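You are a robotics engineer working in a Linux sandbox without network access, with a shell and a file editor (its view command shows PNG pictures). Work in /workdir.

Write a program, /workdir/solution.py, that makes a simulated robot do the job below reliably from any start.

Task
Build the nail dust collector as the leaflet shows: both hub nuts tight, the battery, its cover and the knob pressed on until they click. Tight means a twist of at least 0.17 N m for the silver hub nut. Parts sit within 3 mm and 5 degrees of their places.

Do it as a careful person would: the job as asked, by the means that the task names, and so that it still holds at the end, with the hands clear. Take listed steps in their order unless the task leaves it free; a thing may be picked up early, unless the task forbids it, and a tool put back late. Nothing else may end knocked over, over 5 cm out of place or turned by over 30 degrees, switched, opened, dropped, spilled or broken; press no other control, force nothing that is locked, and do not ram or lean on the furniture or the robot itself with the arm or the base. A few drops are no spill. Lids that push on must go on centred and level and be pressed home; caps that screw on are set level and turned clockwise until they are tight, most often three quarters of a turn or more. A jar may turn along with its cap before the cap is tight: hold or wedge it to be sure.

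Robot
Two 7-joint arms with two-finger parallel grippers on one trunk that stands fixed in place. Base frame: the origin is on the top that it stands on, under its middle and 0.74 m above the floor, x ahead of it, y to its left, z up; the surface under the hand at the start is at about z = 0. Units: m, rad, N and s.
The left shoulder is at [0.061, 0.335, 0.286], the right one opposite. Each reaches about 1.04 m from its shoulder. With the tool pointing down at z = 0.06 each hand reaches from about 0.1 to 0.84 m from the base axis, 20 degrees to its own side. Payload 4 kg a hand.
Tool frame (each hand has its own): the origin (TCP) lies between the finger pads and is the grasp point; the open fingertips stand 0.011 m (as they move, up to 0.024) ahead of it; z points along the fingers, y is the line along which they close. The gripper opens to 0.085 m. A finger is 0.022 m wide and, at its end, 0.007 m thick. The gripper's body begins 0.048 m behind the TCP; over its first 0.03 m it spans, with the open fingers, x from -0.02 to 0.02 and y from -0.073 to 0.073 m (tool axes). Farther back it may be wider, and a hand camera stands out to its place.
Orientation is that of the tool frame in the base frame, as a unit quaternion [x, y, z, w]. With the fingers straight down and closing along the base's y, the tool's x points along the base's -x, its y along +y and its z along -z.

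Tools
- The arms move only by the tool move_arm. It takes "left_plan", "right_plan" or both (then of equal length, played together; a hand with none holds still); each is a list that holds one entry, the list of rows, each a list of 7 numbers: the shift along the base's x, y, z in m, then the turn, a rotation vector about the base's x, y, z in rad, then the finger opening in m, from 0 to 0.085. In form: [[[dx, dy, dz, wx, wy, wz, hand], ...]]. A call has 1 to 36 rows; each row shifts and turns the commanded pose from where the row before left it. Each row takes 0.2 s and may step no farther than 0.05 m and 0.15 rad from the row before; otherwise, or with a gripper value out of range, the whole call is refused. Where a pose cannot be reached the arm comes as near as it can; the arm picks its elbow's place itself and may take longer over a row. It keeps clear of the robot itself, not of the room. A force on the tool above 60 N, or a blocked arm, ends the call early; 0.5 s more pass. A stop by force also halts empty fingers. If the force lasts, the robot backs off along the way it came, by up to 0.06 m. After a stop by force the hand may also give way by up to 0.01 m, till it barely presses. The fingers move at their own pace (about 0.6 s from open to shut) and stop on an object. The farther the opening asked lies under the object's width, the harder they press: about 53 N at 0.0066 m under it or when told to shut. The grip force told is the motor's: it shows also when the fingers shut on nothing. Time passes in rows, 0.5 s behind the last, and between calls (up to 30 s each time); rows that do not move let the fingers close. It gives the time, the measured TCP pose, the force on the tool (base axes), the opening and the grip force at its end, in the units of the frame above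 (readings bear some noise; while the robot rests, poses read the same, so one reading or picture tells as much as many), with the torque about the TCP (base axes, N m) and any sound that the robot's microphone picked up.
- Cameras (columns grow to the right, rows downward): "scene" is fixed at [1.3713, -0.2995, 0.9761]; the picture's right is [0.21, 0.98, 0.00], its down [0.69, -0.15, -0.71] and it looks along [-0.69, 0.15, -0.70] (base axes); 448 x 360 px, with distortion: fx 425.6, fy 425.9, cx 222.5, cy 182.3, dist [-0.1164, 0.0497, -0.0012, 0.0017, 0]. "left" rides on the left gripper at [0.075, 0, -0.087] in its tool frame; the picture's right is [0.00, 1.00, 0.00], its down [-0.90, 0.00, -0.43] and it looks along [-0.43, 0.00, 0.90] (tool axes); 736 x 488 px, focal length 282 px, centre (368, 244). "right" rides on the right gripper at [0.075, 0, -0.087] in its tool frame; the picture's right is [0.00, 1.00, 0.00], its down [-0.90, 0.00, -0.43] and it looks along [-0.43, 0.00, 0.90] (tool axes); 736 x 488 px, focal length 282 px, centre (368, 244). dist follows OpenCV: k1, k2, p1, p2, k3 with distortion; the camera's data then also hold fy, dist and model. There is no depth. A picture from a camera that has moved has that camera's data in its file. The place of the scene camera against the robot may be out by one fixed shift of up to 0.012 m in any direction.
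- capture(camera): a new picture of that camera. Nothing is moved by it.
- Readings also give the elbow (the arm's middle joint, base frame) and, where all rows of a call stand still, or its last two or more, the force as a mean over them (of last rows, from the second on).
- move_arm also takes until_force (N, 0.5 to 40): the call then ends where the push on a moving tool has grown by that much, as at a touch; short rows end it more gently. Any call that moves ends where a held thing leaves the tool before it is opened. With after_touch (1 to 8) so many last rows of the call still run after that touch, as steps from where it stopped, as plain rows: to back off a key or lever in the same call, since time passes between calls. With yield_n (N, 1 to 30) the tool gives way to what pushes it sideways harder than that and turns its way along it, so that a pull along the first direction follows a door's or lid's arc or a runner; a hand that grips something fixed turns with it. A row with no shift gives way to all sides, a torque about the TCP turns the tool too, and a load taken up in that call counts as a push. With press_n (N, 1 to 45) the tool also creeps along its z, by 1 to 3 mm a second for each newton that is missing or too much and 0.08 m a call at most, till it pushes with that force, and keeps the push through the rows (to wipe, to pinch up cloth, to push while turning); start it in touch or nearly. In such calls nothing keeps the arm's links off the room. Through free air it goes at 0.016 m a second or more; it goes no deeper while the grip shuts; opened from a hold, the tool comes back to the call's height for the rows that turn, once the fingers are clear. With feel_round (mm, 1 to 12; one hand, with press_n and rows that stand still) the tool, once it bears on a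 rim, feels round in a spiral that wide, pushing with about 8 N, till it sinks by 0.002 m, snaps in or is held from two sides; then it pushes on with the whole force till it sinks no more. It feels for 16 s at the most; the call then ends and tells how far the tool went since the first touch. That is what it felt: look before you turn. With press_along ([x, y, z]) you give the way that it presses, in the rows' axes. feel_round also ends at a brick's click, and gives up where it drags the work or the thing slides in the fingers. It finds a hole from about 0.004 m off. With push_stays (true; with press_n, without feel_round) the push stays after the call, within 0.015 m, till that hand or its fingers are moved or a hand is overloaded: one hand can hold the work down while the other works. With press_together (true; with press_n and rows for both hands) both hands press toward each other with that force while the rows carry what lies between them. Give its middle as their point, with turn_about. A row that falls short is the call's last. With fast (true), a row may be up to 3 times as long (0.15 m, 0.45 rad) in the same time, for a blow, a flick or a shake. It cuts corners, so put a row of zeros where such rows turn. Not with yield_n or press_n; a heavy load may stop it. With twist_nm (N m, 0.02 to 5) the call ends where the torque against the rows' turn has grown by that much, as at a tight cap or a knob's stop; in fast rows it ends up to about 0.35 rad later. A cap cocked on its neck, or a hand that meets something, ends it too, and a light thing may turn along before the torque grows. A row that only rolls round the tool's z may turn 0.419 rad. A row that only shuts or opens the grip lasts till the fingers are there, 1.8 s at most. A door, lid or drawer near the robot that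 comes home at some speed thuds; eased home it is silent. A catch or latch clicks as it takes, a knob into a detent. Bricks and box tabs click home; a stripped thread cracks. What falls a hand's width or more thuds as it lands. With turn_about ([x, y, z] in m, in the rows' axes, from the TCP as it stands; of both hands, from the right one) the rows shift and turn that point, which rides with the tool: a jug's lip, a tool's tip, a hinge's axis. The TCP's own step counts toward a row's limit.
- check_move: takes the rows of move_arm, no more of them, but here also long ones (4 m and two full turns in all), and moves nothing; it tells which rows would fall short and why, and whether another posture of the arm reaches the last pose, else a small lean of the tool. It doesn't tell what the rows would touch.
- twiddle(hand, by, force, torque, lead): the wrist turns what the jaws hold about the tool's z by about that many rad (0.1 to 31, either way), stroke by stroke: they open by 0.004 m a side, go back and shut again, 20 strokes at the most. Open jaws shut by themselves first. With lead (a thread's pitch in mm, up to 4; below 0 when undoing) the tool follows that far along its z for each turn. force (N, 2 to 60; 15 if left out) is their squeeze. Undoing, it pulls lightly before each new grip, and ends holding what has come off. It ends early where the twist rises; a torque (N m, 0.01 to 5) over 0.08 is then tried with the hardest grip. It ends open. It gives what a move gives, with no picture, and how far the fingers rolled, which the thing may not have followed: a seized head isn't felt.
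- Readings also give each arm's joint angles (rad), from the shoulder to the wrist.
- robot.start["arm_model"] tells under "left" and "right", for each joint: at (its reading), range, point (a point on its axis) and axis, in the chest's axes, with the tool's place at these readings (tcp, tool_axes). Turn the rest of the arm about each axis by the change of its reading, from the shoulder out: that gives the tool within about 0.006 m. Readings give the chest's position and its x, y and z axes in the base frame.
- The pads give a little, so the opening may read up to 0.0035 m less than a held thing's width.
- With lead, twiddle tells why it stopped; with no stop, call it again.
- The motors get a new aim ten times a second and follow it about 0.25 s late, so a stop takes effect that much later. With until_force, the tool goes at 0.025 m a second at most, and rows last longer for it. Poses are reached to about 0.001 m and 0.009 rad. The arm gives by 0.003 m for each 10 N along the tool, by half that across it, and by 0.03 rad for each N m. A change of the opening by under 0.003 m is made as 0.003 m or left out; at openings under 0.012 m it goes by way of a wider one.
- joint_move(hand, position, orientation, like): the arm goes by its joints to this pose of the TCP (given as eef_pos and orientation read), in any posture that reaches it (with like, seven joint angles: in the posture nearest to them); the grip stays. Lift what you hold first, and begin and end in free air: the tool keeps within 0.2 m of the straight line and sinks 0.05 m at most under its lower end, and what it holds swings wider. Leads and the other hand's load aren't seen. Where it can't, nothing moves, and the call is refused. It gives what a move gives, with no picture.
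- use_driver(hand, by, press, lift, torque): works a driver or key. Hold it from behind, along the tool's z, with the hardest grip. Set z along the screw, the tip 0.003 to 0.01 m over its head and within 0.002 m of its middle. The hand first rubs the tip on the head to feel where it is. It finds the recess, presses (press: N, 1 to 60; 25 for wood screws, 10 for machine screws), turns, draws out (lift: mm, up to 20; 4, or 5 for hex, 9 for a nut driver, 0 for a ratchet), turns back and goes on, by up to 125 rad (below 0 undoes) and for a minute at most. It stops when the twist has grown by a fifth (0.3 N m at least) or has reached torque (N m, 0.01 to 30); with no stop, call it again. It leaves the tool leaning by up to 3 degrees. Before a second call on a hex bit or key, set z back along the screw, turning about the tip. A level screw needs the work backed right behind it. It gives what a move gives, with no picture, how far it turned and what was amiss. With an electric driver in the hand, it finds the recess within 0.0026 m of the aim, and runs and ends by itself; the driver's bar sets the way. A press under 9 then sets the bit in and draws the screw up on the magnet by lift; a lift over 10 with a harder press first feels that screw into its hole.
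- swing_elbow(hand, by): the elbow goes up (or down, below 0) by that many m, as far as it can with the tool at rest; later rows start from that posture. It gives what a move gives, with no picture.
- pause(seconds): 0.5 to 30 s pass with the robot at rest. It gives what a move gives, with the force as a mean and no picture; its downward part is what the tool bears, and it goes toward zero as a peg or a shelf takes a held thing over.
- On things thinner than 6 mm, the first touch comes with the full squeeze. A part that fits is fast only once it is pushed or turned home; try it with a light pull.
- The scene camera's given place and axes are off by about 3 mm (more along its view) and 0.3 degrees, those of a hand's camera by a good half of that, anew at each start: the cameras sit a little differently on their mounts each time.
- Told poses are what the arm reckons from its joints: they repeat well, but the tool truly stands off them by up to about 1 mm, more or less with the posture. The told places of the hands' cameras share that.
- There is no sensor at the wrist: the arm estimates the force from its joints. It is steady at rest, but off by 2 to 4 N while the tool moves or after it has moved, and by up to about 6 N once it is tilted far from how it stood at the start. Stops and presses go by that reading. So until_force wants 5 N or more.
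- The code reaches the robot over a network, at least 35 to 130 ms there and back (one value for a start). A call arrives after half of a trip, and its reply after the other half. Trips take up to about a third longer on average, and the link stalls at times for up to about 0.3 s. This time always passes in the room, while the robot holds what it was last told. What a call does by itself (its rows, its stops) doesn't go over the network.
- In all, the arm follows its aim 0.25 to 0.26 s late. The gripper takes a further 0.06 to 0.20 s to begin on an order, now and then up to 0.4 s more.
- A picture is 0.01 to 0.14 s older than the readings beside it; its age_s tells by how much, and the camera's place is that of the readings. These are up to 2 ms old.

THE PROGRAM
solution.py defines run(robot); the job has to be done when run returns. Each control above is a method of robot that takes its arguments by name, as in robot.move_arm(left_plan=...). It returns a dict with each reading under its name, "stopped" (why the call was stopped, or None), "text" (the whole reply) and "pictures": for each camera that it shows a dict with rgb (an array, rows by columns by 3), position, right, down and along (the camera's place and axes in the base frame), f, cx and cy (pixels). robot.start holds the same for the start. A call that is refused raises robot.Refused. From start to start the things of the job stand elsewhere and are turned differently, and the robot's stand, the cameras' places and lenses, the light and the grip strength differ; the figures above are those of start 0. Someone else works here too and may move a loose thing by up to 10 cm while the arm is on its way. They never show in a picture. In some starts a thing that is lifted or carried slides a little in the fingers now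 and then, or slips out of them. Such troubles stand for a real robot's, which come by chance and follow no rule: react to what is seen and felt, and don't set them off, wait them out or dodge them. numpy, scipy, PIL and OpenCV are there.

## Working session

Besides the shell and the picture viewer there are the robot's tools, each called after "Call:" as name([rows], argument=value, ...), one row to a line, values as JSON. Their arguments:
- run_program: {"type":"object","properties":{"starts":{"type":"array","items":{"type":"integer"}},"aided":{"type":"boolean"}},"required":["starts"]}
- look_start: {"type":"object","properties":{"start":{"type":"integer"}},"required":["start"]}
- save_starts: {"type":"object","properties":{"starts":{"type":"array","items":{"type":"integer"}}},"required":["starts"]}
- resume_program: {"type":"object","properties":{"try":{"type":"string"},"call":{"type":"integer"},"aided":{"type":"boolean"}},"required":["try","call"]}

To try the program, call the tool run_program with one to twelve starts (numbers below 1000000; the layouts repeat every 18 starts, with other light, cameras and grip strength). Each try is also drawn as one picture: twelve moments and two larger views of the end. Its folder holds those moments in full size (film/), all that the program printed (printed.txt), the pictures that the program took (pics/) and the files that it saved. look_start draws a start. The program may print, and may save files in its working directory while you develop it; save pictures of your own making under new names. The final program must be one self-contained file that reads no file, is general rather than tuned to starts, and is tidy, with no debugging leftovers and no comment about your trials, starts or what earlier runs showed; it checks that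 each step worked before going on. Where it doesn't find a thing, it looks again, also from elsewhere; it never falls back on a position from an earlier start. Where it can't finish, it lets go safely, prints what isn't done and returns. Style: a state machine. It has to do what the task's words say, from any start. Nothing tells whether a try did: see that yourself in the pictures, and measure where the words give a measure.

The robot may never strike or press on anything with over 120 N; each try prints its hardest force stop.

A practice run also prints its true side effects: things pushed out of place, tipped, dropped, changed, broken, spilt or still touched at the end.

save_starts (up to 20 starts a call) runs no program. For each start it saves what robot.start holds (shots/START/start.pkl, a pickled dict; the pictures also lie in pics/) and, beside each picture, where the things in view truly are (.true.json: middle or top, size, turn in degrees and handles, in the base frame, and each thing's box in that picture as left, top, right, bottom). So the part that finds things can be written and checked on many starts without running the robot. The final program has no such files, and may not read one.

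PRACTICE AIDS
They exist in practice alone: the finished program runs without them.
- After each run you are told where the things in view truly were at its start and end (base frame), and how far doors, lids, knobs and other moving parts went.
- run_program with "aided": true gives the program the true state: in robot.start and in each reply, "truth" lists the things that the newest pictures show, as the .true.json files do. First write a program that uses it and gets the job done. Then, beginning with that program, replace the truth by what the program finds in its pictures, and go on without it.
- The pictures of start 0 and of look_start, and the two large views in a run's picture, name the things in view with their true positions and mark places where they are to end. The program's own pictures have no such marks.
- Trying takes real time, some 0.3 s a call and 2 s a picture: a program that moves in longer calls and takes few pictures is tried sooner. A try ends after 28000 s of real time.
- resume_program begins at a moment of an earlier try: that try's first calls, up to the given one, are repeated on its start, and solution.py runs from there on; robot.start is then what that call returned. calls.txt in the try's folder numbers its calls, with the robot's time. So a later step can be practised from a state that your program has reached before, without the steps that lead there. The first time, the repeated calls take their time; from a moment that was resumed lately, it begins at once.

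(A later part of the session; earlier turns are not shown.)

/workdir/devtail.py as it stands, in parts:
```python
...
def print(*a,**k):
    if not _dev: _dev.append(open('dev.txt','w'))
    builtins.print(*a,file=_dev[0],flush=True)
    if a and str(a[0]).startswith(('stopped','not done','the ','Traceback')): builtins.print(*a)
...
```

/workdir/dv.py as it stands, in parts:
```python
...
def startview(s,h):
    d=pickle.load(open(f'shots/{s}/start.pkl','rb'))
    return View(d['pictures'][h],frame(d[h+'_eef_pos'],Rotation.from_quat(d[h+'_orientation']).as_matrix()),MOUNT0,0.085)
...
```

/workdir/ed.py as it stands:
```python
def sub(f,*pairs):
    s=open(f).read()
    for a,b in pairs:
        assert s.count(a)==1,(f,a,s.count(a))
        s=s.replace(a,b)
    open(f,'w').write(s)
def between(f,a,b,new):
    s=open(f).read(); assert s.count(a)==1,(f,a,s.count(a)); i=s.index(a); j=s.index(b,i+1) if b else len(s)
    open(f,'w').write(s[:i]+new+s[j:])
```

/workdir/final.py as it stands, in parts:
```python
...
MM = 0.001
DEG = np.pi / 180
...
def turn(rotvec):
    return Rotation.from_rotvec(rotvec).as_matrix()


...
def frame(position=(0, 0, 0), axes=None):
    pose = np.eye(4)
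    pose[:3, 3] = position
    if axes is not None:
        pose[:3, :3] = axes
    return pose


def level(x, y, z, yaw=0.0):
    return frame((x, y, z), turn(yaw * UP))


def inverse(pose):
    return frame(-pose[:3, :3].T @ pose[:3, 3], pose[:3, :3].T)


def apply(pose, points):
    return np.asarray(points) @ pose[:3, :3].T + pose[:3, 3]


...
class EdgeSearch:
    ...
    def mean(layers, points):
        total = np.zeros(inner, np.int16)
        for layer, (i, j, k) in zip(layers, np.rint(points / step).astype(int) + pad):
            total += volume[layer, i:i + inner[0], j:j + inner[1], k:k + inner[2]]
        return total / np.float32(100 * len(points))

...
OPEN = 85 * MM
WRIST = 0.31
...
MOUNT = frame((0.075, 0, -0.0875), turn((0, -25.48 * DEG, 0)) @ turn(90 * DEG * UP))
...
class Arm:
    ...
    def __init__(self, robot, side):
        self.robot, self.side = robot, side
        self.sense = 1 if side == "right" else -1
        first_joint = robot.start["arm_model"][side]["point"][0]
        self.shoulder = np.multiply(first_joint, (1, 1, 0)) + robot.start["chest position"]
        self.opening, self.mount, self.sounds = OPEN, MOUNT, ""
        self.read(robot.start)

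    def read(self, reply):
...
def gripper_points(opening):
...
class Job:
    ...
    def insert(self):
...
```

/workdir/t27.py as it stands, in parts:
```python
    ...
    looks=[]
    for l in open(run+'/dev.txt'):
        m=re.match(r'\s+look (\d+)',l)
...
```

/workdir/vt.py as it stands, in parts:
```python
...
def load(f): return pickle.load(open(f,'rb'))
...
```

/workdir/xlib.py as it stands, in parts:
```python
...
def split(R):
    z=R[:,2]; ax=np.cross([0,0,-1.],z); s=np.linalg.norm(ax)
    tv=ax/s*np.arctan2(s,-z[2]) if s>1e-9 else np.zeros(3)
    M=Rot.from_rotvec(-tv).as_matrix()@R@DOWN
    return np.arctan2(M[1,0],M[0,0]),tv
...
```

View /workdir/v/a.png

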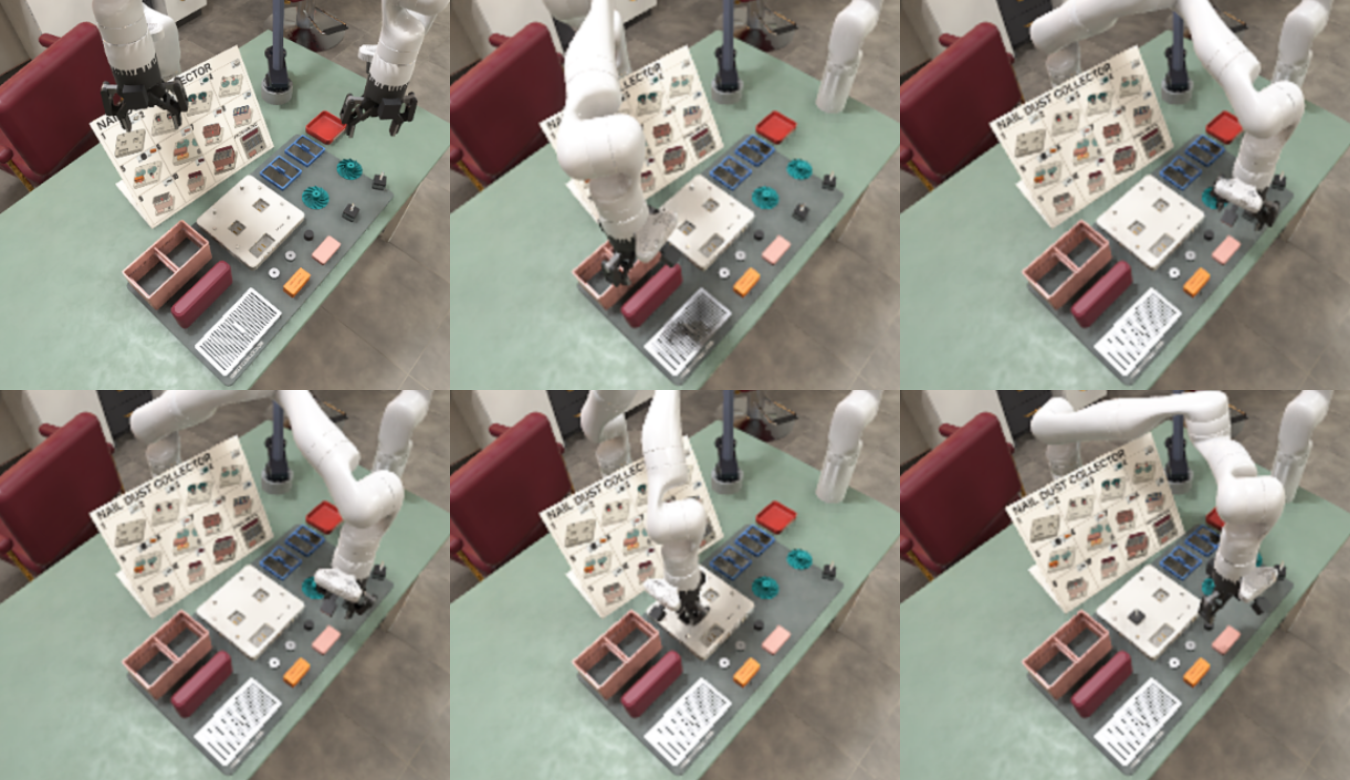

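```bash
cd /workdir; cat > t28.py <<'E'
import sys,glob,json,numpy as np
sys.path.insert(0,'.')
from final import *
np.set_printoptions(precision=0,suppress=True,linewidth=170)
run='runs/035_start76'; board=level(.487,-.107,.008,135*DEG)
print('leaflet in board frame',apply(inverse(board),[[.282,-.253,.133],[.271,-.218,.133]])/MM)
calls=[l.split() for l in open(run+'/calls.txt')]
print({c[3] for c in calls}, len(calls))
caps=[(int(c[0]),float(c[1])) for c in calls if c[3]=='capture']
J=sorted(glob.glob(run+'/pics/*_right.json')); J=[j for j in J if not j.split('/')[-1].startswith('000')]
print(len(caps),len(J))
pauses=[(int(c[0]),float(c[1])) for c in calls if c[3]=='pause']
T=caps if len(caps)==len(J) else pauses; print(len(pauses))
for (n,t),j in zip(T,J):
    if not(225<t<320 or 1158<t<1362): continue
    d=json.load(open(j)); cam=frame(d['position'],np.array([d['right'],d['down'],d['along']]).T); tool=cam@inverse(MOUNT)
    loc=inverse(board)@tool; pts=apply(loc,gripper_points(OPEN))
    print(j[-14:-11],n,t,'tcp',loc[:3,3]/MM,'wrist',(loc[:3,3]-WRIST*loc[:3,2])/MM,'slack',round(((0.115+0.5*pts[:,2])-pts[:,1]).min()/MM))
E
python t28.py; cat shots/*/pics/*scene*.true.json 2>/dev/null | python -c "
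import sys,re
t=sys.stdin.read(); i=t.find('leaflet'); print(re.sub(r'\s+',' ',t[i-20:i+420]))"
```

```text
leaflet in board frame [[ 42. 248. 125.]
 [ 74. 231. 125.]]
{'twiddle', 'pause', 'joint_move', 'move_arm', 'capture'} 735
130 130
130
151 127 234.1 tcp [-35.  35. 136.] wrist [-36.  35. 446.] slack 114
154 130 238.2 tcp [-70.  25. 136.] wrist [-70.  24. 446.] slack 100
158 133 244.0 tcp [-15.   2. 136.] wrist [-14.   2. 446.] slack 115
162 137 251.0 tcp [ 318. -179.   95.] wrist [ 316. -179.  405.] slack 304
167 141 256.0 tcp [  54. -186.  188.] wrist [  53. -184.  498.] slack 347
170 144 260.2 tcp [  65. -186.  189.] wrist [  64. -184.  499.] slack 336
174 148 268.7 tcp [ -95. -247.  110.] wrist [ -78. -196.  415.] slack 343
180 153 275.0 tcp [ -64. -235.  107.] wrist [ -47. -183.  412.] slack 373
185 158 281.3 tcp [ -43. -262.  110.] wrist [ -29. -211.  416.] slack 355
191 163 293.1 tcp [-127. -211.  112.] wrist [ -92. -204.  420.] slack 361
196 168 297.8 tcp [-126. -237.  116.] wrist [-108. -185.  421.] slack 374
203 174 304.6 tcp [ -99. -248.  112.] wrist [ -61. -150.  403.] slack 331
208 179 313.9 tcp [  32. -181.  121.] wrist [  33. -181.  431.] slack 291
214 184 319.5 tcp [  62. -163.  121.] wrist [  62. -164.  431.] slack 316
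565 515 1160.7 tcp [  -9. -144.   19.] wrist [ -10. -145.  329.] slack 252
571 521 1167.9 tcp [-44. -83. 189.] wrist [-45. -84. 499.] slack 240
574 524 1173.0 tcp [-30. -85. 189.] wrist [-30. -86. 499.] slack 228
578 528 1182.2 tcp [ -56. -111.  121.] wrist [ -56. -110.  431.] slack 224
583 533 1188.7 tcp [-24. -97. 120.] wrist [-24. -98. 430.] slack 243
588 538 1194.5 tcp [  -4. -125.  121.] wrist [  -4. -125.  431.] slack 235
593 543 1205.9 tcp [ -32. -125.   78.] wrist [ -33. -125.  388.] slack 262
600 550 1215.9 tcp [ -33. -125.   19.] wrist [ -33. -125.  329.] slack 233
603 553 1219.5 tcp [-40. -71.  69.] wrist [-40. -71. 379.] slack 204
612 561 1231.7 tcp [-32. -43. 137.] wrist [-35. -45. 447.] slack 195
615 564 1235.8 tcp [-66. -54. 138.] wrist [-66. -53. 448.] slack 177
618 567 1241.6 tcp [-11. -72. 138.] wrist [-13. -72. 448.] slack 190
638 587 1269.3 tcp [-226.   51.  132.] wrist [-226.   51.  442.] slack 114
644 593 1277.7 tcp [-225.   51.   74.] wrist [-226.   50.  384.] slack 85
647 596 1284.8 tcp [ -1.   7. 158.] wrist [ -4.   7. 468.] slack 171
652 600 1291.1 tcp [ -3.   4. 121.] wrist [ -1.   5. 431.] slack 155
659 607 1303.1 tcp [  8.  35. 200.] wrist [  6.  37. 510.] slack 150
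663 611 1308.8 tcp [168.  45.  99.] wrist [167.  45. 409.] slack 103
668 616 1315.9 tcp [169.  44.  38.] wrist [168.  44. 348.] slack 74
671 619 1323.5 tcp [-45.   6. 154.] wrist [-45.   6. 464.] slack 170
681 629 1340.2 tcp [-35.  33. 184.] wrist [-37.  31. 494.] slack 140
685 633 1346.7 tcp [276.  43.  99.] wrist [276.  44. 409.] slack 105
690 638 1353.3 tcp [277.  44.  39.] wrist [276.  41. 349.] slack 75
694 641 1359.8 tcp [ 44.   5. 155.] wrist [ 44.   3. 465.] slack 171
e": "dust collector leaflet", "centre": [0.552, 0.155, 0.133], "size": [0.42, 0.193, 0.265], "yaw": 2.0, "tilt": 0, "foot_top_z": [0.0, 0.265], "box": [252, 71, 420, 227]}]}{"time_s": 0.0, "things": [{"name": "dust collector base", "centre": [0.485, -0.121, 0.029], "size": [0.2, 0.196, 0.042], "yaw": 136.0, "tilt": 0, "foot_top_z": [0.008, 0.05], "box": [151, 170, 233, 230]}, {"name": "fan motor", "centre": [0.477, 0.135, 0.037], "size"
```

```bash
cd /workdir; ls shots | tr '\n' ' '; cat > t29.py <<'E'
import sys,glob,json,re,pickle,numpy as np
sys.path.insert(0,'.')
from final import *
np.set_printoptions(precision=2,suppress=True,linewidth=170)
leaf={}
for d in glob.glob('shots/*'):
    for f in glob.glob(d+'/**/*.true.json',recursive=True):
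        for t in json.load(open(f))['things']:
            if 'leaflet' in t['name']: leaf[int(d.split('/')[1])%18]=t; st=pickle.load(open(d+'/start.pkl','rb'))
M=st['arm_model']; chest=np.array(st['chest position'])
def chain(side,q):
    m=M[side]; T=np.eye(4); pts=[]
    for p,a,at,v in zip(m['point'],m['axis'],m['at'],q):
        pts.append(apply(T,np.array(p))+chest); T=T@frame(p)@frame(axes=turn(np.array(a)*(v-at)))@frame(-np.array(p))
    return np.array(pts)
def edge(t):
    L=level(*t['centre'][:2],0,t['yaw']*DEG); return apply(L,np.c_[np.linspace(-.21,.21,43),np.full(43,.09),np.full(43,.265)])
if __name__=='__main__':
  print(chain('right',M['right']['at']).round(3).tolist())
  for run in sorted(sum((glob.glob(a) for a in sys.argv[1:]),[])):
    n=int(run.split('start')[1]); E=edge(leaf[n%18]); res=[]
    states=[(int(m[3]),m[1]+' '+m[2]) for m in re.finditer(r'^== (\d+) (\w+) call (\d+)',open(run+'/dev.txt').read(),re.M)]
    for blk in open(run+'/log.txt').read().split('--- ')[1:]:
        for m in re.finditer(r'(left|right)_joint angles: \[(.*?)\]',blk):
            q=np.array(m[2].split(','),float); c=chain(m[1],q); k=int(blk.split()[0])
            seg=np.vstack([np.linspace(c[1],c[3],22),np.linspace(c[3],c[5],16)])
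            D=np.linalg.norm(seg[:,None]-E,axis=2); res.append((D.min(),k,q[:4],int(D.min(1).argmin())))
    d,k,q,i=min(res,key=lambda r:r[0]); print(run[5:],'lay',n%18,round(d*1000),'at',k,[s for c,s in states if c<k][-1],q,'seg',i,'| max|q3|',max(abs(r[2][2]) for r in res[8:]))
E
python t29.py 'runs/034*' 'runs/018*' 'runs/019*'
```

```text
0 1 10 11 12 13 14 15 16 17 2 3 4 5 6 7 8 9 [[0.06, -0.33, 0.158], [0.065, -0.328, 0.286], [0.111, -0.432, 0.463], [0.146, -0.535, 0.643], [0.281, -0.376, 0.653], [0.351, -0.297, 0.657], [0.351, -0.297, 0.489]]
018_start40 lay 4 76 at 494 12 pick [ 0.16  1.18 -0.2   0.72] seg 6 | max|q3| 1.396
018_start41 lay 5 67 at 306 6 pick [ 0.42  1.15 -0.14  0.79] seg 5 | max|q3| 1.319Traceback (most recent call last):
  File "/workdir/t29.py", line 21, in <module>
    n=int(run.split('start')[1]); E=edge(leaf[n%18]); res=[]
                                         ~~~~^^^^^^
KeyError: 6
```

```bash
cd /workdir; python - <<'E'
from ed import *
sub('t29.py',("M=st['arm_model']","""for k,(x,y,a) in {6:(.629,-.156,-169),13:(.555,-.168,-171),17:(.525,-.155,171),2:(.603,-.165,177),3:(.501,-.146,-175)}.items(): leaf.setdefault(k,dict(centre=[x,y,.133],yaw=a))
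M=st['arm_model']"""),("E=edge(leaf[n%18]); res=[]","res=[]\n    if n%18 not in leaf: print('none',n); continue\n    E=edge(leaf[n%18])"))
E
python t29.py 'runs/034*' 'runs/018*' 'runs/019*' | tail -n +2 | sort -k4 -n | cut -c1-120
```

```text
none 54
none 72
018_start43 lay 7 57 at 277 6 pick [ 0.43  1.16 -0.15  0.78] seg 4 | max|q3| 1.244
018_start44 lay 8 59 at 257 6 pick [ 0.43  1.21 -0.14  0.66] seg 5 | max|q3| 1.555
018_start45 lay 9 59 at 177 0 pick [ 0.87  1.04 -0.3   1.07] seg 3 | max|q3| 0.906
019_start62 lay 8 60 at 232 6 pick [ 0.44  1.21 -0.14  0.67] seg 5 | max|q3| 1.166
019_start52 lay 16 62 at 237 6 pick [ 0.43  1.19 -0.15  0.71] seg 5 | max|q3| 1.262
034_start70 lay 16 62 at 269 6 pick [ 0.43  1.19 -0.15  0.72] seg 5 | max|q3| 1.564
018_start51 lay 15 64 at 332 6 pick [ 0.43  1.21 -0.14  0.67] seg 5 | max|q3| 1.175
034_start69 lay 15 64 at 239 6 pick [ 0.43  1.21 -0.14  0.65] seg 5 | max|q3| 1.276
018_start48 lay 12 66 at 270 6 pick [ 0.42  1.18 -0.14  0.73] seg 5 | max|q3| 1.201
019_start59 lay 5 66 at 266 6 pick [ 0.42  1.16 -0.14  0.78] seg 5 | max|q3| 1.234
034_start66 lay 12 66 at 275 6 pick [ 0.42  1.18 -0.14  0.72] seg 5 | max|q3| 1.309
018_start41 lay 5 67 at 306 6 pick [ 0.42  1.15 -0.14  0.79] seg 5 | max|q3| 1.319
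018_start46 lay 10 67 at 349 6 pick [ 0.42  1.15 -0.15  0.81] seg 5 | max|q3| 1.292
034_start64 lay 10 67 at 235 6 pick [ 0.42  1.15 -0.15  0.81] seg 5 | max|q3| 1.466
019_start58 lay 4 73 at 267 6 pick [ 0.44  1.17 -0.14  0.75] seg 6 | max|q3| 1.407
018_start47 lay 11 75 at 263 6 pick [ 0.44  1.17 -0.15  0.75] seg 6 | max|q3| 1.508
034_start65 lay 11 75 at 288 6 pick [ 0.45  1.17 -0.14  0.76] seg 6 | max|q3| 1.223
018_start40 lay 4 76 at 494 12 pick [ 0.16  1.18 -0.2   0.72] seg 6 | max|q3| 1.396
018_start50 lay 14 229 at 1 0 take_position [ 0.36  0.64 -0.35  1.02] seg 7 | max|q3| 1.236
019_start57 lay 3 245 at 1 0 take_position [ 0.68  0.32 -0.1   1.53] seg 3 | max|q3| 0.653
034_start75 lay 3 246 at 1 0 take_position [ 0.75  0.29 -0.01  1.37] seg 2 | max|q3| 1.051
034_start68 lay 14 256 at 1 0 take_position [ 0.33  0.39 -0.35  1.31] seg 4 | max|q3| 1.159
034_start71 lay 17 261 at 1 0 take_position [ 0.18  0.4  -0.53  1.44] seg 4 | max|q3| 1.531
019_start53 lay 17 267 at 1 0 take_position [ 0.58  0.26 -0.17  1.51] seg 2 | max|q3| 1.609
019_start55 lay 1 277 at 1 0 take_position [ 0.18  0.44 -0.52  1.52] seg 5 | max|q3| 1.299
034_start73 lay 1 277 at 1 0 take_position [ 0.22  0.44 -0.48  1.52] seg 5 | max|q3| 1.312
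018_start49 lay 13 290 at 3 0 take_position [ 0.42  0.39 -0.26  1.09] seg 5 | max|q3| 1.176
034_start67 lay 13 301 at 1 0 take_position [ 0.41  0.2  -0.31  1.5 ] seg 2 | max|q3| 1.182
018_start42 lay 6 322 at 1 0 take_position [ 0.18  0.64 -0.58  1.17] seg 10 | max|q3| 1.323
019_start56 lay 2 323 at 1 0 take_position [ 0.28  0.39 -0.4   1.37] seg 5 | max|q3| 1.232
019_start60 lay 6 333 at 201 4 survey [0.81 0.94 0.73 1.  ] seg 37 | max|q3| 1.937
034_start74 lay 2 333 at 420 10 pick [ 0.42  0.68 -0.31  1.91] seg 37 | max|q3| 0.935
```

```bash
cd /workdir; cat > t30.py <<'E'
import sys,glob,json,numpy as np
sys.path.insert(0,'.')
from final import *
run='runs/035_start76'; board=level(.487,-.107,.008,135*DEG)
calls=[l.split() for l in open(run+'/calls.txt')]
caps=[(int(c[0]),float(c[1])) for c in calls if c[3]=='capture']
J=[j for j in sorted(glob.glob(run+'/pics/*_right.json')) if not j.split('/')[-1].startswith('000')]
U,V=np.meshgrid(np.arange(-200,320,1.7),np.arange(230,90,-1.7)); G=apply(board,np.c_[U.ravel(),V.ravel(),np.full(U.size,-8)]*MM)
tiles=[]
for (n,t),j in zip(caps,J):
    if not(200<t<400 or 1060<t<1400): continue
    d=json.load(open(j)); cam=frame(d['position'],np.array([d['right'],d['down'],d['along']]).T)
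    L=apply(inverse(cam),G); uv=(d['f']*L[:,:2]/np.maximum(L[:,2:],1e-3)+(368,244)).reshape(*U.shape,2).astype(np.float32)
    im=cv2.remap(cv2.imread(j[:-4]+'png'),uv[...,0],uv[...,1],cv2.INTER_LINEAR)
    if (im.sum(2)>0).mean()<.3: continue
    for x in range(0,im.shape[1],30): cv2.line(im,(x,0),(x,4),(0,0,255))
    cv2.line(im,(0,47),(im.shape[1],47),(0,0,255),1)
    cv2.putText(im,f'{n} {t:.0f}',(2,78),0,.45,(0,255,255),1); tiles.append(im)
while len(tiles)%4: tiles.append(0*tiles[0])
cv2.imwrite('v/a.png',np.vstack([np.hstack(tiles[i:i+4]) for i in range(0,len(tiles),4)])); print(len(tiles))
E
python t30.py
```

```text
48
```

View /workdir/v/a.png

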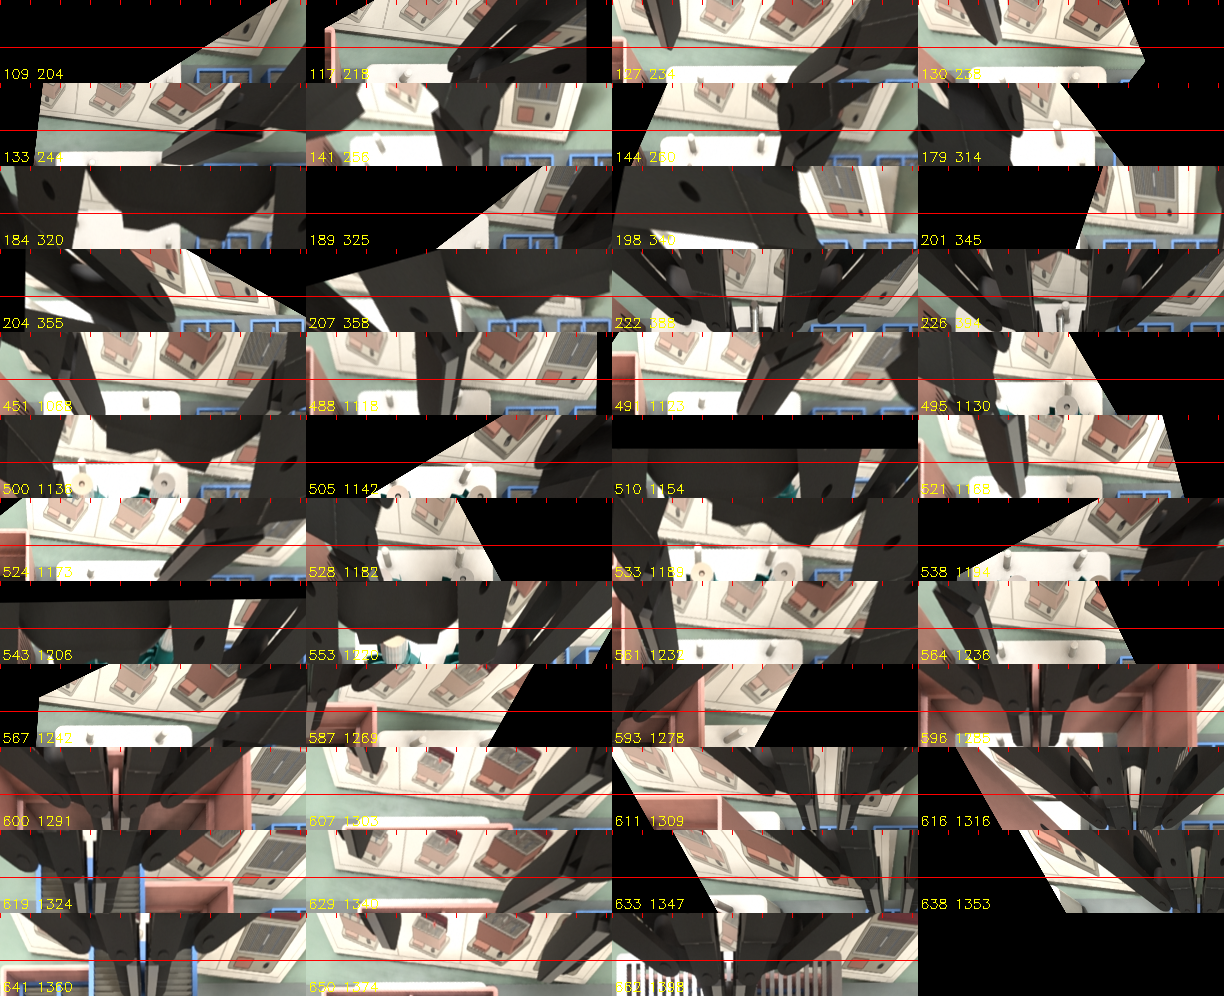

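```bash
cd /workdir && md5sum solution.py && wc -l solution.py && ls src && cat build.sh && ls runs | tail -30
```

```text
d2b51d76ae91ecc506fc489e8b330a14  solution.py
1613 solution.py
arm.py
geom.py
job.py
kit.py
plan.py
search.py
tumble.py
vision.py
#!/bin/bash
# build.sh [final | dev [python lines to append]]
cd /workdir
cat src/geom.py src/kit.py src/vision.py src/search.py src/tumble.py src/arm.py src/plan.py src/job.py > final.py
if [ "$1" = final ]; then cp final.py solution.py; else cat final.py devtail.py > solution.py; echo "$2" >> solution.py; fi
python -c "import solution" && wc -l final.py
028_start25
029_start35
030_start31
031_start37
032_start55
033_start55
034_start64
034_start65
034_start66
034_start67
034_start68
034_start69
034_start70
034_start71
034_start72
034_start73
034_start74
034_start75
035_start76
035_start77
035_start78
035_start79
035_start80
035_start81
035_start82
035_start83
035_start84
035_start85
035_start86
035_start87
```

```bash
cd /workdir && cat t29.py; grep -n "class \|    def \|^def " solution.py
```

```text
import sys,glob,json,re,pickle,numpy as np
sys.path.insert(0,'.')
from final import *
np.set_printoptions(precision=2,suppress=True,linewidth=170)
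leaf={}
for d in glob.glob('shots/*'):
    for f in glob.glob(d+'/**/*.true.json',recursive=True):
        for t in json.load(open(f))['things']:
            if 'leaflet' in t['name']: leaf[int(d.split('/')[1])%18]=t; st=pickle.load(open(d+'/start.pkl','rb'))
for k,(x,y,a) in {6:(.629,-.156,-169),13:(.555,-.168,-171),17:(.525,-.155,171),2:(.603,-.165,177),3:(.501,-.146,-175)}.items(): leaf.setdefault(k,dict(centre=[x,y,.133],yaw=a))
M=st['arm_model']; chest=np.array(st['chest position'])
def chain(side,q):
    m=M[side]; T=np.eye(4); pts=[]
    for p,a,at,v in zip(m['point'],m['axis'],m['at'],q):
        pts.append(apply(T,np.array(p))+chest); T=T@frame(p)@frame(axes=turn(np.array(a)*(v-at)))@frame(-np.array(p))
    return np.array(pts)
def edge(t):
    L=level(*t['centre'][:2],0,t['yaw']*DEG); return apply(L,np.c_[np.linspace(-.21,.21,43),np.full(43,.09),np.full(43,.265)])
if __name__=='__main__':
  print(chain('right',M['right']['at']).round(3).tolist())
  for run in sorted(sum((glob.glob(a) for a in sys.argv[1:]),[])):
    n=int(run.split('start')[1]); res=[]
    if n%18 not in leaf: print('none',n); continue
    E=edge(leaf[n%18])
    states=[(int(m[3]),m[1]+' '+m[2]) for m in re.finditer(r'^== (\d+) (\w+) call (\d+)',open(run+'/dev.txt').read(),re.M)]
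    for blk in open(run+'/log.txt').read().split('--- ')[1:]:
        for m in re.finditer(r'(left|right)_joint angles: \[(.*?)\]',blk):
            q=np.array(m[2].split(','),float); c=chain(m[1],q); k=int(blk.split()[0])
            seg=np.vstack([np.linspace(c[1],c[3],22),np.linspace(c[3],c[5],16)])
            D=np.linalg.norm(seg[:,None]-E,axis=2); res.append((D.min(),k,q[:4],int(D.min(1).argmin())))
    d,k,q,i=min(res,key=lambda r:r[0]); print(run[5:],'lay',n%18,round(d*1000),'at',k,[s for c,s in states if c<k][-1],q,'seg',i,'| max|q3|',max(abs(r[2][2]) for r in res[8:]))
23:def wrap(angle, period=2 * np.pi):
27:def turn(rotvec):
31:def rotvec_of(matrix):
35:def frame(position=(0, 0, 0), axes=None):
43:def level(x, y, z, yaw=0.0):
47:def inverse(pose):
51:def apply(pose, points):
55:def shifted(pose, shift):
59:def at_height(pose, z):
63:def yaw_of(pose):
67:def tilt_of(pose):
71:def gap_between(a, b):
75:def is_near(a, b, distance, angle):
80:def rounded_distance(x, y, block):
88:def rounded_outline(cx, cy, width, depth, radius, z, spacing):
111:def helix(diameter, bottom, top):
116:def hidden(points, eye, blocks, margin):
141:class Shape:
153:    def __init__(self, name, period, outlines, blocks, face, colour, grips=(), bulk=(), mark=None, columns=(),
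176:    def edges(self, eye):
189:    def turned_like(self, pose, other):
194:    def with_part(self, part, seat, weight):
207:def disc(diameter, *rest):
290:class Step:
297:    def __init__(self, shape, x, y, entry, stop, home, finish=None, push=10, weight=0.5):
302:    def place(self, base, pose, height):
332:def fingertip_lead(opening):
337:def gripper_blocks(opening):
348:class View:
351:    def __init__(self, picture, tool, mount, opening):
358:    def camera(self):
361:    def project(self, points):
365:    def middle(self, height):
370:    def sample(self, pixels):
375:    def sees(self, points, others=()):
390:class EdgeSearch:
393:    def __init__(self, view, shape, pose, others, reach):
414:    def match(self, pose, spread):
424:    def support(self, pose, beside=0.0):
436:def fit(views, shape, pose, slack=RESTING, others=(), reach=6.0, pivot=None, mount_slack=None):
475:def fit_held(view, shape, last, reach=2):
482:def find_held(view, shape, last):
484:    def shown(held):
487:    def merit(entry):
522:def has_colour(rgb, name):
528:def sight(view, shape, pose, others=()):
532:def rate(view, shape, pose, others=()):
554:def free_pixels(view, others, floor):
568:def stamp(points, values, size):
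575:def edge_directions(image):
581:def candidates(view, shape, floor, span, others):
624:def confirm(views, shape, pose, others):
634:def detect(views, shape, floor, span, others=()):
651:def distances(points, others):
661:def can_rest(shape, pose, others):
667:def clutter(views, shape, pose, others):
675:def best_of(views, shape, poses, others):
677:    def merit(pose):
685:def pin_down(views, shape, rough, others):
687:    def best(starts, slack):
698:def overlaps(shape, pose, others):
705:def tilts_up_to(limit, spacing):
715:def evidence(views, colour, cells, step):
736:def tumbled_candidates(views, shape, point, span, others):
746:    def mean(layers, points):
767:def fit_tumbled(views, shape, pose, others):
771:def detect_tumbled(views, shape, point, span, others):
789:def tool_pose(position, heading, lean=0.0):
794:def heading_and_lean(tool):
802:def steps_along(way):
806:class Arm:
809:    def __init__(self, robot, side):
817:    def read(self, reply):
826:    def view_of(self, reply):
829:    def look(self):
833:    def wrist(self, tool):
836:    def reaches(self, tool, lift=0.0):
842:    def bearing(self, tool):
845:    def roll(self, tool):
849:    def upright(self, position):
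852:    def vantage(self, point, distance, roll, gaze):
863:    def play(self, steps, **options):
872:    def way_to(self, goal, pace, via=()):
886:    def move(self, goal, pace=0.04, **options):
889:    def slide(self, shift, pace=0.02, **options):
893:    def settle(self, goal, tolerance):
903:    def lower(self, goal, force, pace=0.005, beyond=0.0):
912:    def grip(self, opening):
916:    def take_posture(self, goal):
933:def gripper_points(opening):
942:def offsets(points, obstacles):
951:def clearance(points, obstacles):
956:def headroom(points, obstacles, margin=15 * MM):
962:def spares_leaflet(points, board):
968:def has_tumbled(pose):
972:class Grasp:
978:    def __init__(self, grip, spin, lean, makeshift):
988:class SideGrasp(Grasp):
996:    def __init__(self, grip, spin, lean, offset, tilt):
1004:class Planner:
1007:    def __init__(self, arm, shape, board, obstacles):
1010:    def underside(self, pose):
1013:    def strain(self, grasp, pose):
1028:    def release(self, grasp, places):
1034:    def grasps(self, pose, makeshift):
1047:    def grasp(self, pose, places, makeshift):
1056:    def elbow_room(self, pose):
1064:    def spots(self, spacing):
1068:    def free_places(self):
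1070:        def merit(pose):
1080:    def lifted(self, way, held):
1090:    def risk(self, way, held):
1099:    def way(self, held, goal):
1121:class Stuck(Exception):
1125:class Job:
1131:    def __init__(self, robot):
1139:    def run(self, state):
1150:    def step(self):
1153:    def things(self, but=None):
1156:    def planner(self, but=None):
1159:    def forget(self, part):
1165:    def travel(self, goal):
1174:    def haul(self, goal):
1180:    def has_room(self, tool):
1184:    def look_at(self, point, distance, rolls, gaze=GAZE):
1195:    def look_round(self, point):
1198:    def rise(self, arm):
1207:    def sweep(self):
1216:    def find_base(self):
1224:    def take_position(self):
1234:    def calibrate(self):
1252:    def track_base(self, view, load):
1261:    def missing(self):
1264:    def recheck(self, views):
1271:    def is_wanted(self, shape, pose):
1277:    def take_stock(self, views):
1301:    def scan(self, points):
1307:    def hunt(self, points):
1316:    def survey(self):
1331:    def plan(self, part):
1339:    def hover(self, pose):
1342:    def approach(self):
1375:    def take_hold(self, pose):
1384:    def pick(self):
1400:    def salvage(self):
1423:    def is_holding(self):
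1426:    def track_held(self, view):
1433:    def tool_at(self, height):
1437:    def carry(self):
1440:    def recover(self):
1448:    def set_down(self, upside_down=False):
1465:    def let_go(self):
1472:    def align(self):
1492:    def insert(self):
1512:    def rate_seated(self, view):
1521:    def inspect(self):
1532:    def over_seat(self, height, gap=0.0):
1541:    def touch_top(self):
1548:    def press(self):
1564:    def turn_nut(self, by):
1572:    def screw(self):
1585:    def tick_off(self):
1594:    def withdraw(self):
1598:    def give_up(self, trouble):
1611:def run(robot):
```

```bash
cd /workdir && sed -n 786,1120p solution.py
```

```text
MOUNT = frame((0.075, 0, -0.0875), turn((0, -25.48 * DEG, 0)) @ turn(90 * DEG * UP))


def tool_pose(position, heading, lean=0.0):
    """The tool pointing down with its camera towards the heading, leaning about its closing axis."""
    return frame(position, turn(heading * UP) @ FLIP @ turn((0, lean, 0)))


def heading_and_lean(tool):
    axis = np.cross(-UP, tool[:3, 2])
    size = np.linalg.norm(axis)
    tilt = axis / max(size, 1e-9) * np.arctan2(size, -tool[2, 2])
    upright = turn(-tilt) @ tool[:3, :3]
    return np.arctan2(upright[1, 0], upright[0, 0]), upright.T @ tilt


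def steps_along(way):
    return [np.r_[b[:3, 3] - a[:3, 3], rotvec_of(b[:3, :3] @ a[:3, :3].T)] for a, b in zip(way, way[1:])]


class Arm:
    """One arm with its gripper and camera."""

    def __init__(self, robot, side):
        self.robot, self.side = robot, side
        self.sense = 1 if side == "right" else -1
        first_joint = robot.start["arm_model"][side]["point"][0]
        self.shoulder = np.multiply(first_joint, (1, 1, 0)) + robot.start["chest position"]
        self.opening, self.mount, self.sounds = OPEN, MOUNT, ""
        self.read(robot.start)

    def read(self, reply):
        axes = Rotation.from_quat(reply[self.side + "_orientation"]).as_matrix()
        self.tool = frame(reply[self.side + "_eef_pos"], axes)
        self.force = np.array(reply[self.side + "_force"])
        self.width = reply[self.side + "_gripper_width"]
        self.joints = reply[self.side + "_joint angles"]
        self.sounds += str(reply.get("heard") or "")
        return reply

    def view_of(self, reply):
        return View(reply["pictures"][self.side], self.tool, self.mount, self.width)

    def look(self):
        self.read(self.robot.pause(seconds=0.5))
        return self.view_of(self.robot.capture(camera=self.side))

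    def wrist(self, tool):
        return tool[:3, 3] - WRIST * tool[:3, 2] - self.shoulder

    def reaches(self, tool, lift=0.0):
        """The wrist has to be within reach, and can't bend far back towards the shoulder."""
        wrist = self.wrist(tool)
        outward = tool[:2, 2] @ wrist[:2] / np.linalg.norm(wrist[:2])
        return np.linalg.norm(wrist) > 0.26 and np.linalg.norm(wrist + lift * UP) < 0.712 and outward > -0.52

    def bearing(self, tool):
        return np.arctan2(*self.wrist(tool)[1::-1])

    def roll(self, tool):
        """The last joint's turn: zero where the camera is on the side away from the shoulder."""
        return wrap(heading_and_lean(tool)[0] - self.bearing(tool))

    def upright(self, position):
        return tool_pose(position, self.bearing(tool_pose(position, 0)))

    def vantage(self, point, distance, roll, gaze):
        """A pose from which the camera sees a point; points far off or close by call for a lean."""
        bearing = self.bearing(tool_pose(point, 0))
        to_point = self.mount[:3, 3] + distance * gaze
        for lean in np.array([0, 10, -10, 20, -20, 30, -30, 40]) * DEG:
            axes = turn(lean * np.array([np.sin(bearing), -np.cos(bearing), 0])) @ turn((bearing + roll) * UP) @ FLIP
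            goal = frame(point - axes @ to_point, axes)
            if self.reaches(goal):
                return goal
        return None

    def play(self, steps, **options):
        """Run steps of shift and turn; tells whether they ran to their end."""
        rows = [[*map(float, step), float(self.opening)] for step in steps]
        for first in range(0, len(rows), 36):
            plan = {self.side + "_plan": [rows[first:first + 36]]}
            if self.read(self.robot.move_arm(**plan, **options))["stopped"]:
                return False
        return True

    def way_to(self, goal, pace, via=()):
        """The poses on the way to a goal by way of some points, turning the way that the last joint has room for."""
        (heading, lean), (last_heading, last_lean) = heading_and_lean(self.tool), heading_and_lean(goal)
        sweep = wrap(last_heading - heading)
        roll = self.sense * self.joints[6] + sweep - wrap(self.bearing(goal) - self.bearing(self.tool))
        sweep -= 2 * np.pi * np.round(roll / (2 * np.pi))
        corners = np.array([self.tool[:3, 3], *via, goal[:3, 3]])
        marks = np.r_[0, np.cumsum(np.linalg.norm(np.diff(corners, axis=0), axis=1) + 1e-9)]
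        count = int(1 + max(marks[-1] / pace, np.hypot(sweep, np.linalg.norm(last_lean - lean)) / 0.14))
        marks /= marks[-1]
        return [frame([np.interp(share, marks, values) for values in corners.T],
                      turn((heading + share * sweep) * UP) @ FLIP @ turn(lean + share * (last_lean - lean)))
                for share in np.union1d(np.linspace(0, 1, count + 1), marks)]

    def move(self, goal, pace=0.04, **options):
        return self.play(steps_along(self.way_to(goal, pace)), **options)

    def slide(self, shift, pace=0.02, **options):
        count = int(1 + np.linalg.norm(shift) / pace)
        return self.play([np.r_[np.divide(shift, count), 0, 0, 0]] * count, **options)

    def settle(self, goal, tolerance):
        """Close in on a pose in small steps, against the friction of the joints."""
        for gain in (1.0, 0.7, 0.6, 0.5):
            shift, twist = goal[:3, 3] - self.tool[:3, 3], rotvec_of(goal[:3, :3] @ self.tool[:3, :3].T)
            if np.linalg.norm(shift * (1, 1, 0.5)) < tolerance and np.linalg.norm(twist) < 20 * tolerance:
                break
            if not self.play([gain * step for step in steps_along(self.way_to(goal, 0.01))] + [STILL] * 2):
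                return False
        return True

    def lower(self, goal, force, pace=0.005, beyond=0.0):
        """Go down to a pose, or beyond it, until something resists; tells how far above it that was."""
        for _ in range(4):
            before = self.tool[2, 3]
            self.move(shifted(goal, -beyond * UP), pace, until_force=force)
            if min(self.tool[2, 3] - goal[2, 3], before - self.tool[2, 3]) < 1.5 * MM:
                break
        return self.tool[2, 3] - goal[2, 3]

    def grip(self, opening):
        self.opening = float(np.clip(opening, 0, OPEN))
        self.play([STILL] * 2)

    def take_posture(self, goal):
        """Go to a pose with the elbow up and the joints near the middle of their ranges."""
        like = [self.sense * self.bearing(goal), 0.5, 0.0, 1.3, 0.0, 1.3, self.sense * self.roll(goal)]
        self.read(self.robot.joint_move(
            hand=self.side, position=goal[:3, 3].tolist(),
            orientation=Rotation.from_matrix(goal[:3, :3]).as_quat().tolist(), like=[float(q) for q in like]))


# ---------------------------------------------------------------- choosing grasps and ways

HOVER = 12 * MM
NOTHING = np.inf, None
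CAMERA_BLOCK = (0.06, 0, 0.08, 0.06, 0, -0.13, -0.068)
WRIST_POINTS = np.vstack([helix(0.1, -z, -z) for z in np.arange(0.13, 0.34, 0.03)])


@lru_cache
def gripper_points(opening):
    points = []
    for cx, cy, width, depth, _, back, front in gripper_blocks(opening) + [CAMERA_BLOCK]:
        spans = ((cx - width / 2, cx + width / 2), (cy - depth / 2, cy + depth / 2))
        xs, ys = np.meshgrid(*(np.linspace(a, b, 2 + int((b - a) / 0.008)) for a, b in spans))
        points += [np.c_[xs.ravel(), ys.ravel(), np.full(xs.size, z)] for z in (front, (front + back) / 2)]
    return np.vstack(points + [WRIST_POINTS])


def offsets(points, obstacles):
    """For each block of the obstacles: how far the points near it lie beside it and above it."""
    for shape, pose in obstacles:
        local = apply(inverse(pose), points)
        local = local[np.hypot(local[:, 0], local[:, 1]) < shape.radius + 0.02]
        for block in shape.solids if len(local) else ():
            yield rounded_distance(local[:, 0], local[:, 1], block), local[:, 2] - block[6]


def clearance(points, obstacles):
    """The least distance from points, and all above them, to things that stand on the board."""
    return min((np.maximum(aside, above).min() for aside, above in offsets(points, obstacles)), default=1.0)


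def headroom(points, obstacles, margin=15 * MM):
    """How high points pass over the board and over the things that lie within a margin of them."""
    return min([points[:, 2].min() - BOARD_TOP]
               + [above[aside < margin].min(initial=1.0) for aside, above in offsets(points, obstacles)])


def spares_leaflet(points, board):
    """The leaflet leans back on a stand behind the board."""
    _, back, height = apply(inverse(board), points).T
    return (back < 0.115 + 0.5 * height).all()


def has_tumbled(pose):
    return tilt_of(pose) > 20 * DEG


class Grasp:
    """The tool's pose on a part, with the width between the pads there.

    A makeshift grasp may lean steeply, and serves only to stand the part in a handier place.
    """

    def __init__(self, grip, spin, lean, makeshift):
        x, y, tip, heading, width, cost = grip
        axes = tool_pose((0, 0, 0), heading * DEG, lean)[:3, :3]
        self.width, self.makeshift, self.cost = width * MM, makeshift, cost + 20 * makeshift
        tips = np.array([x, y, tip + 11 * abs(np.sin(lean))]) * MM
        self.tool = level(0, 0, 0, spin) @ frame(tips - fingertip_lead(self.width) * axes[:, 2], axes)
        self.ajar = min(self.width + 12 * MM, OPEN)
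        self.tipping = frame()


class SideGrasp(Grasp):
    """A makeshift grasp of a compact part from any side, with an offset along the tool's axes in mm.

    The part is to be let go with a tilt, from which it falls onto the face that is then lowest.
    """

    OFFSETS = [(x, 0, z) for x in (-6, -3, 0, 3, 6) for z in (0, -2.5, -5)]

    def __init__(self, grip, spin, lean, offset, tilt):
        super().__init__(grip, spin, 0, True)
        pivot = frame((0, 0, fingertip_lead(self.width) - 4.3 * MM))
        self.tool = self.tool @ pivot @ frame(axes=turn((0, lean, 0))) @ frame(np.multiply(offset, MM)) @ inverse(pivot)
        self.tipping = frame(axes=turn(-np.copysign(tilt, lean) * self.tool[:3, 1]))
        self.cost += abs(offset[0]) / 6 - offset[2] + tilt / (30 * DEG)


class Planner:
    """Chooses grasps, places and ways for one part among the other things."""

    def __init__(self, arm, shape, board, obstacles):
        self.arm, self.shape, self.board, self.obstacles = arm, shape, board, obstacles

    def underside(self, pose):
        return apply(pose, self.shape.hull)[:, 2].min()

    def strain(self, grasp, pose):
        """The cost of holding the part at a pose; infinite where the arm or the fingers have no room."""
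        arm, tool = self.arm, pose @ grasp.tool
        roll, slant, skew = abs(arm.roll(tool)), np.pi - tilt_of(tool), abs(tool[2, 1])
        if roll > 2.2 or slant > 56 * DEG or skew > 0.35 or not arm.reaches(tool, lift=0.07):
            return np.inf
        if apply(tool, gripper_points(grasp.width))[:, 2].min() < self.underside(pose) + 2 * MM:
            return np.inf
        room = clearance(apply(tool, gripper_points(grasp.ajar)), self.obstacles)
        if room < 1 * MM or not spares_leaflet(apply(tool, WRIST_POINTS), self.board):
            return np.inf
        folded = max(0, 0.29 - np.linalg.norm(arm.wrist(tool))) / 0.015
        cramped = max(0, 8 * MM - room) / (4 * MM)
        return 0.1 * roll ** 2 + slant / (16 * DEG) + 10 * skew + folded ** 2 + cramped ** 2

    def release(self, grasp, places):
        """The least strain with which the part can be let go at one of the places, and its pose then."""
        poses = [place @ grasp.tipping for place in places]
        poses = [shifted(pose, (pose[2, 3] - self.underside(pose)) * UP) for pose in poses]
        return min(((self.strain(grasp, pose), pose) for pose in poses), key=lambda entry: entry[0], default=NOTHING)

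    def grasps(self, pose, makeshift):
        """What is upside down is first laid on its side. A nut on its edge looks the same from both ends."""
        spins = np.arange(0, 2 * np.pi - 1e-6, self.shape.period or 15 * DEG)
        grips = [(x, y, tip, heading + half, width, cost) for x, y, tip, heading, width, cost in self.shape.grips
                 for half in ((0, 180) if x or y else (0,))]
        if makeshift and self.shape.compact:
            tilts = [105] if tilt_of(pose) > 135 * DEG else [0, 18, 35] + [145] * (self.shape is NUT)
            leans = [(lean, tilt) for lean in range(-160, 161, 8) for tilt in tilts if abs(abs(lean) - tilt) < 56]
            return [SideGrasp(grip, spin, lean * DEG, offset, tilt * DEG) for grip in grips for spin in spins
                    for lean, tilt in leans for offset in SideGrasp.OFFSETS]
        leans = range(-48, 49, 4) if makeshift else range(-24, 25, 4)
        return [Grasp(grip, spin, lean * DEG, makeshift) for grip in grips for spin in spins for lean in leans]

    def grasp(self, pose, places, makeshift):
        """The cost and the grasp that best suits both the part's pose and one of the places that it may go to."""
        best = NOTHING
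        rated = [(grasp.cost + self.strain(grasp, pose), grasp) for grasp in self.grasps(pose, makeshift)]
        for cost, grasp in sorted(rated, key=lambda entry: entry[0]):
            if cost < best[0]:
                best = min(best, (cost + self.release(grasp, places)[0], grasp), key=lambda entry: entry[0])
        return best

    def elbow_room(self, pose):
        """How much free board there is round the part when it stands at a pose, up to 20 mm."""
        if overlaps(self.shape, pose, self.obstacles):
            return -1.0
        outline = apply(pose, self.shape.footprint)
        inside = -rounded_distance(*apply(inverse(self.board), outline).T[:2], BOARD).max()
        return min(inside, clearance(outline, self.obstacles), 20 * MM)

    def spots(self, spacing):
        return [self.board @ level(x, y, 0)
                for x in np.arange(-0.3, 0.31, spacing) for y in np.arange(-0.19, 0.1, spacing)]

    def free_places(self):
        """Level poses, turned every way, at a few handy spots of the board that have room for the part."""
        def merit(pose):
            return self.elbow_room(pose) - 0.05 * abs(gap_between(pose, frame(self.arm.shoulder)) - 0.48)

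        spots = []
        for spot in sorted(self.spots(0.02), key=merit, reverse=True):
            if len(spots) < 3 and all(gap_between(spot, other) > 0.07 for other in spots):
                spots.append(spot)
        places = [spot @ level(0, 0, 0, k * np.pi / 4) for spot in spots for k in range(8)]
        return [place for place in places if self.elbow_room(place) > 5 * MM]

    def lifted(self, way, held):
        """A way that rises just enough, and just in time, to clear the things along it."""
        points = np.vstack([gripper_points(self.arm.width), apply(held, self.shape.hull)])
        heights = np.array([16 * MM - headroom(apply(at_height(pose, 0), points), self.obstacles, 8 * MM)
                            for pose in way])
        heights = np.maximum(heights, [pose[2, 3] for pose in way])
        ahead = np.arange(len(way)) - np.arange(len(way))[:, None]
        heights = (heights - 20 * MM * np.maximum(ahead - 1, 0)).max(1)
        return [at_height(pose, height) for pose, height in zip(way, heights)]

    def risk(self, way, held):
        """A part is best carried a short way, low, over free board, and not over the battery's open pocket."""
        poses = [pose @ held for pose in way[1:]]
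        room = [self.elbow_room(level(*pose[:2, 3], BOARD_TOP, yaw_of(pose))) for pose in poses]
        pit = rounded_distance(*apply(inverse(self.board), [pose[:3, 3] for pose in poses]).T[:2], POCKET)
        weights = np.interp(room, (0, 20 * MM), (4, 1)) + np.interp(pit, (5 * MM, 20 * MM), (8, 0))
        lengths = [gap_between(a, b) for a, b in zip(way, way[1:])]
        return (np.array([self.underside(pose) for pose in poses]) * weights) @ lengths

    def way(self, held, goal):
        """The tool's poses on the least risky way from where it is to above a goal."""
        arm, ways = self.arm, []
        height = arm.tool[2, 3]
        detours = [[at_height(spot, height)[:3, 3]] for spot in self.spots(0.03)
                   if gap_between(arm.tool, spot) + gap_between(spot, goal) < 1.4 * gap_between(arm.tool, goal)]
        for via in [[]] + detours:
            way = self.lifted(arm.way_to(at_height(goal, height), 0.02, via)[:-1] + [goal], held)
            if not via or all(map(arm.reaches, way)):
                ways.append(way)
        return min(ways, key=lambda way: self.risk(way, held))


# ---------------------------------------------------------------- the job

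SAFE_HEIGHT = 0.40
NUT_TORQUE = 0.3
VISITS = 16
ROUND_THE_BASE = [(-0.22, -0.06, 0), (0.0, -0.14, 0), (0.23, -0.06, 0)]
FARTHER_OUT = [(-0.36, -0.06, 0), (-0.16, -0.26, 0), (0.16, -0.26, 0), (0.38, -0.06, 0), (0.0, 0.0, 0)]
```

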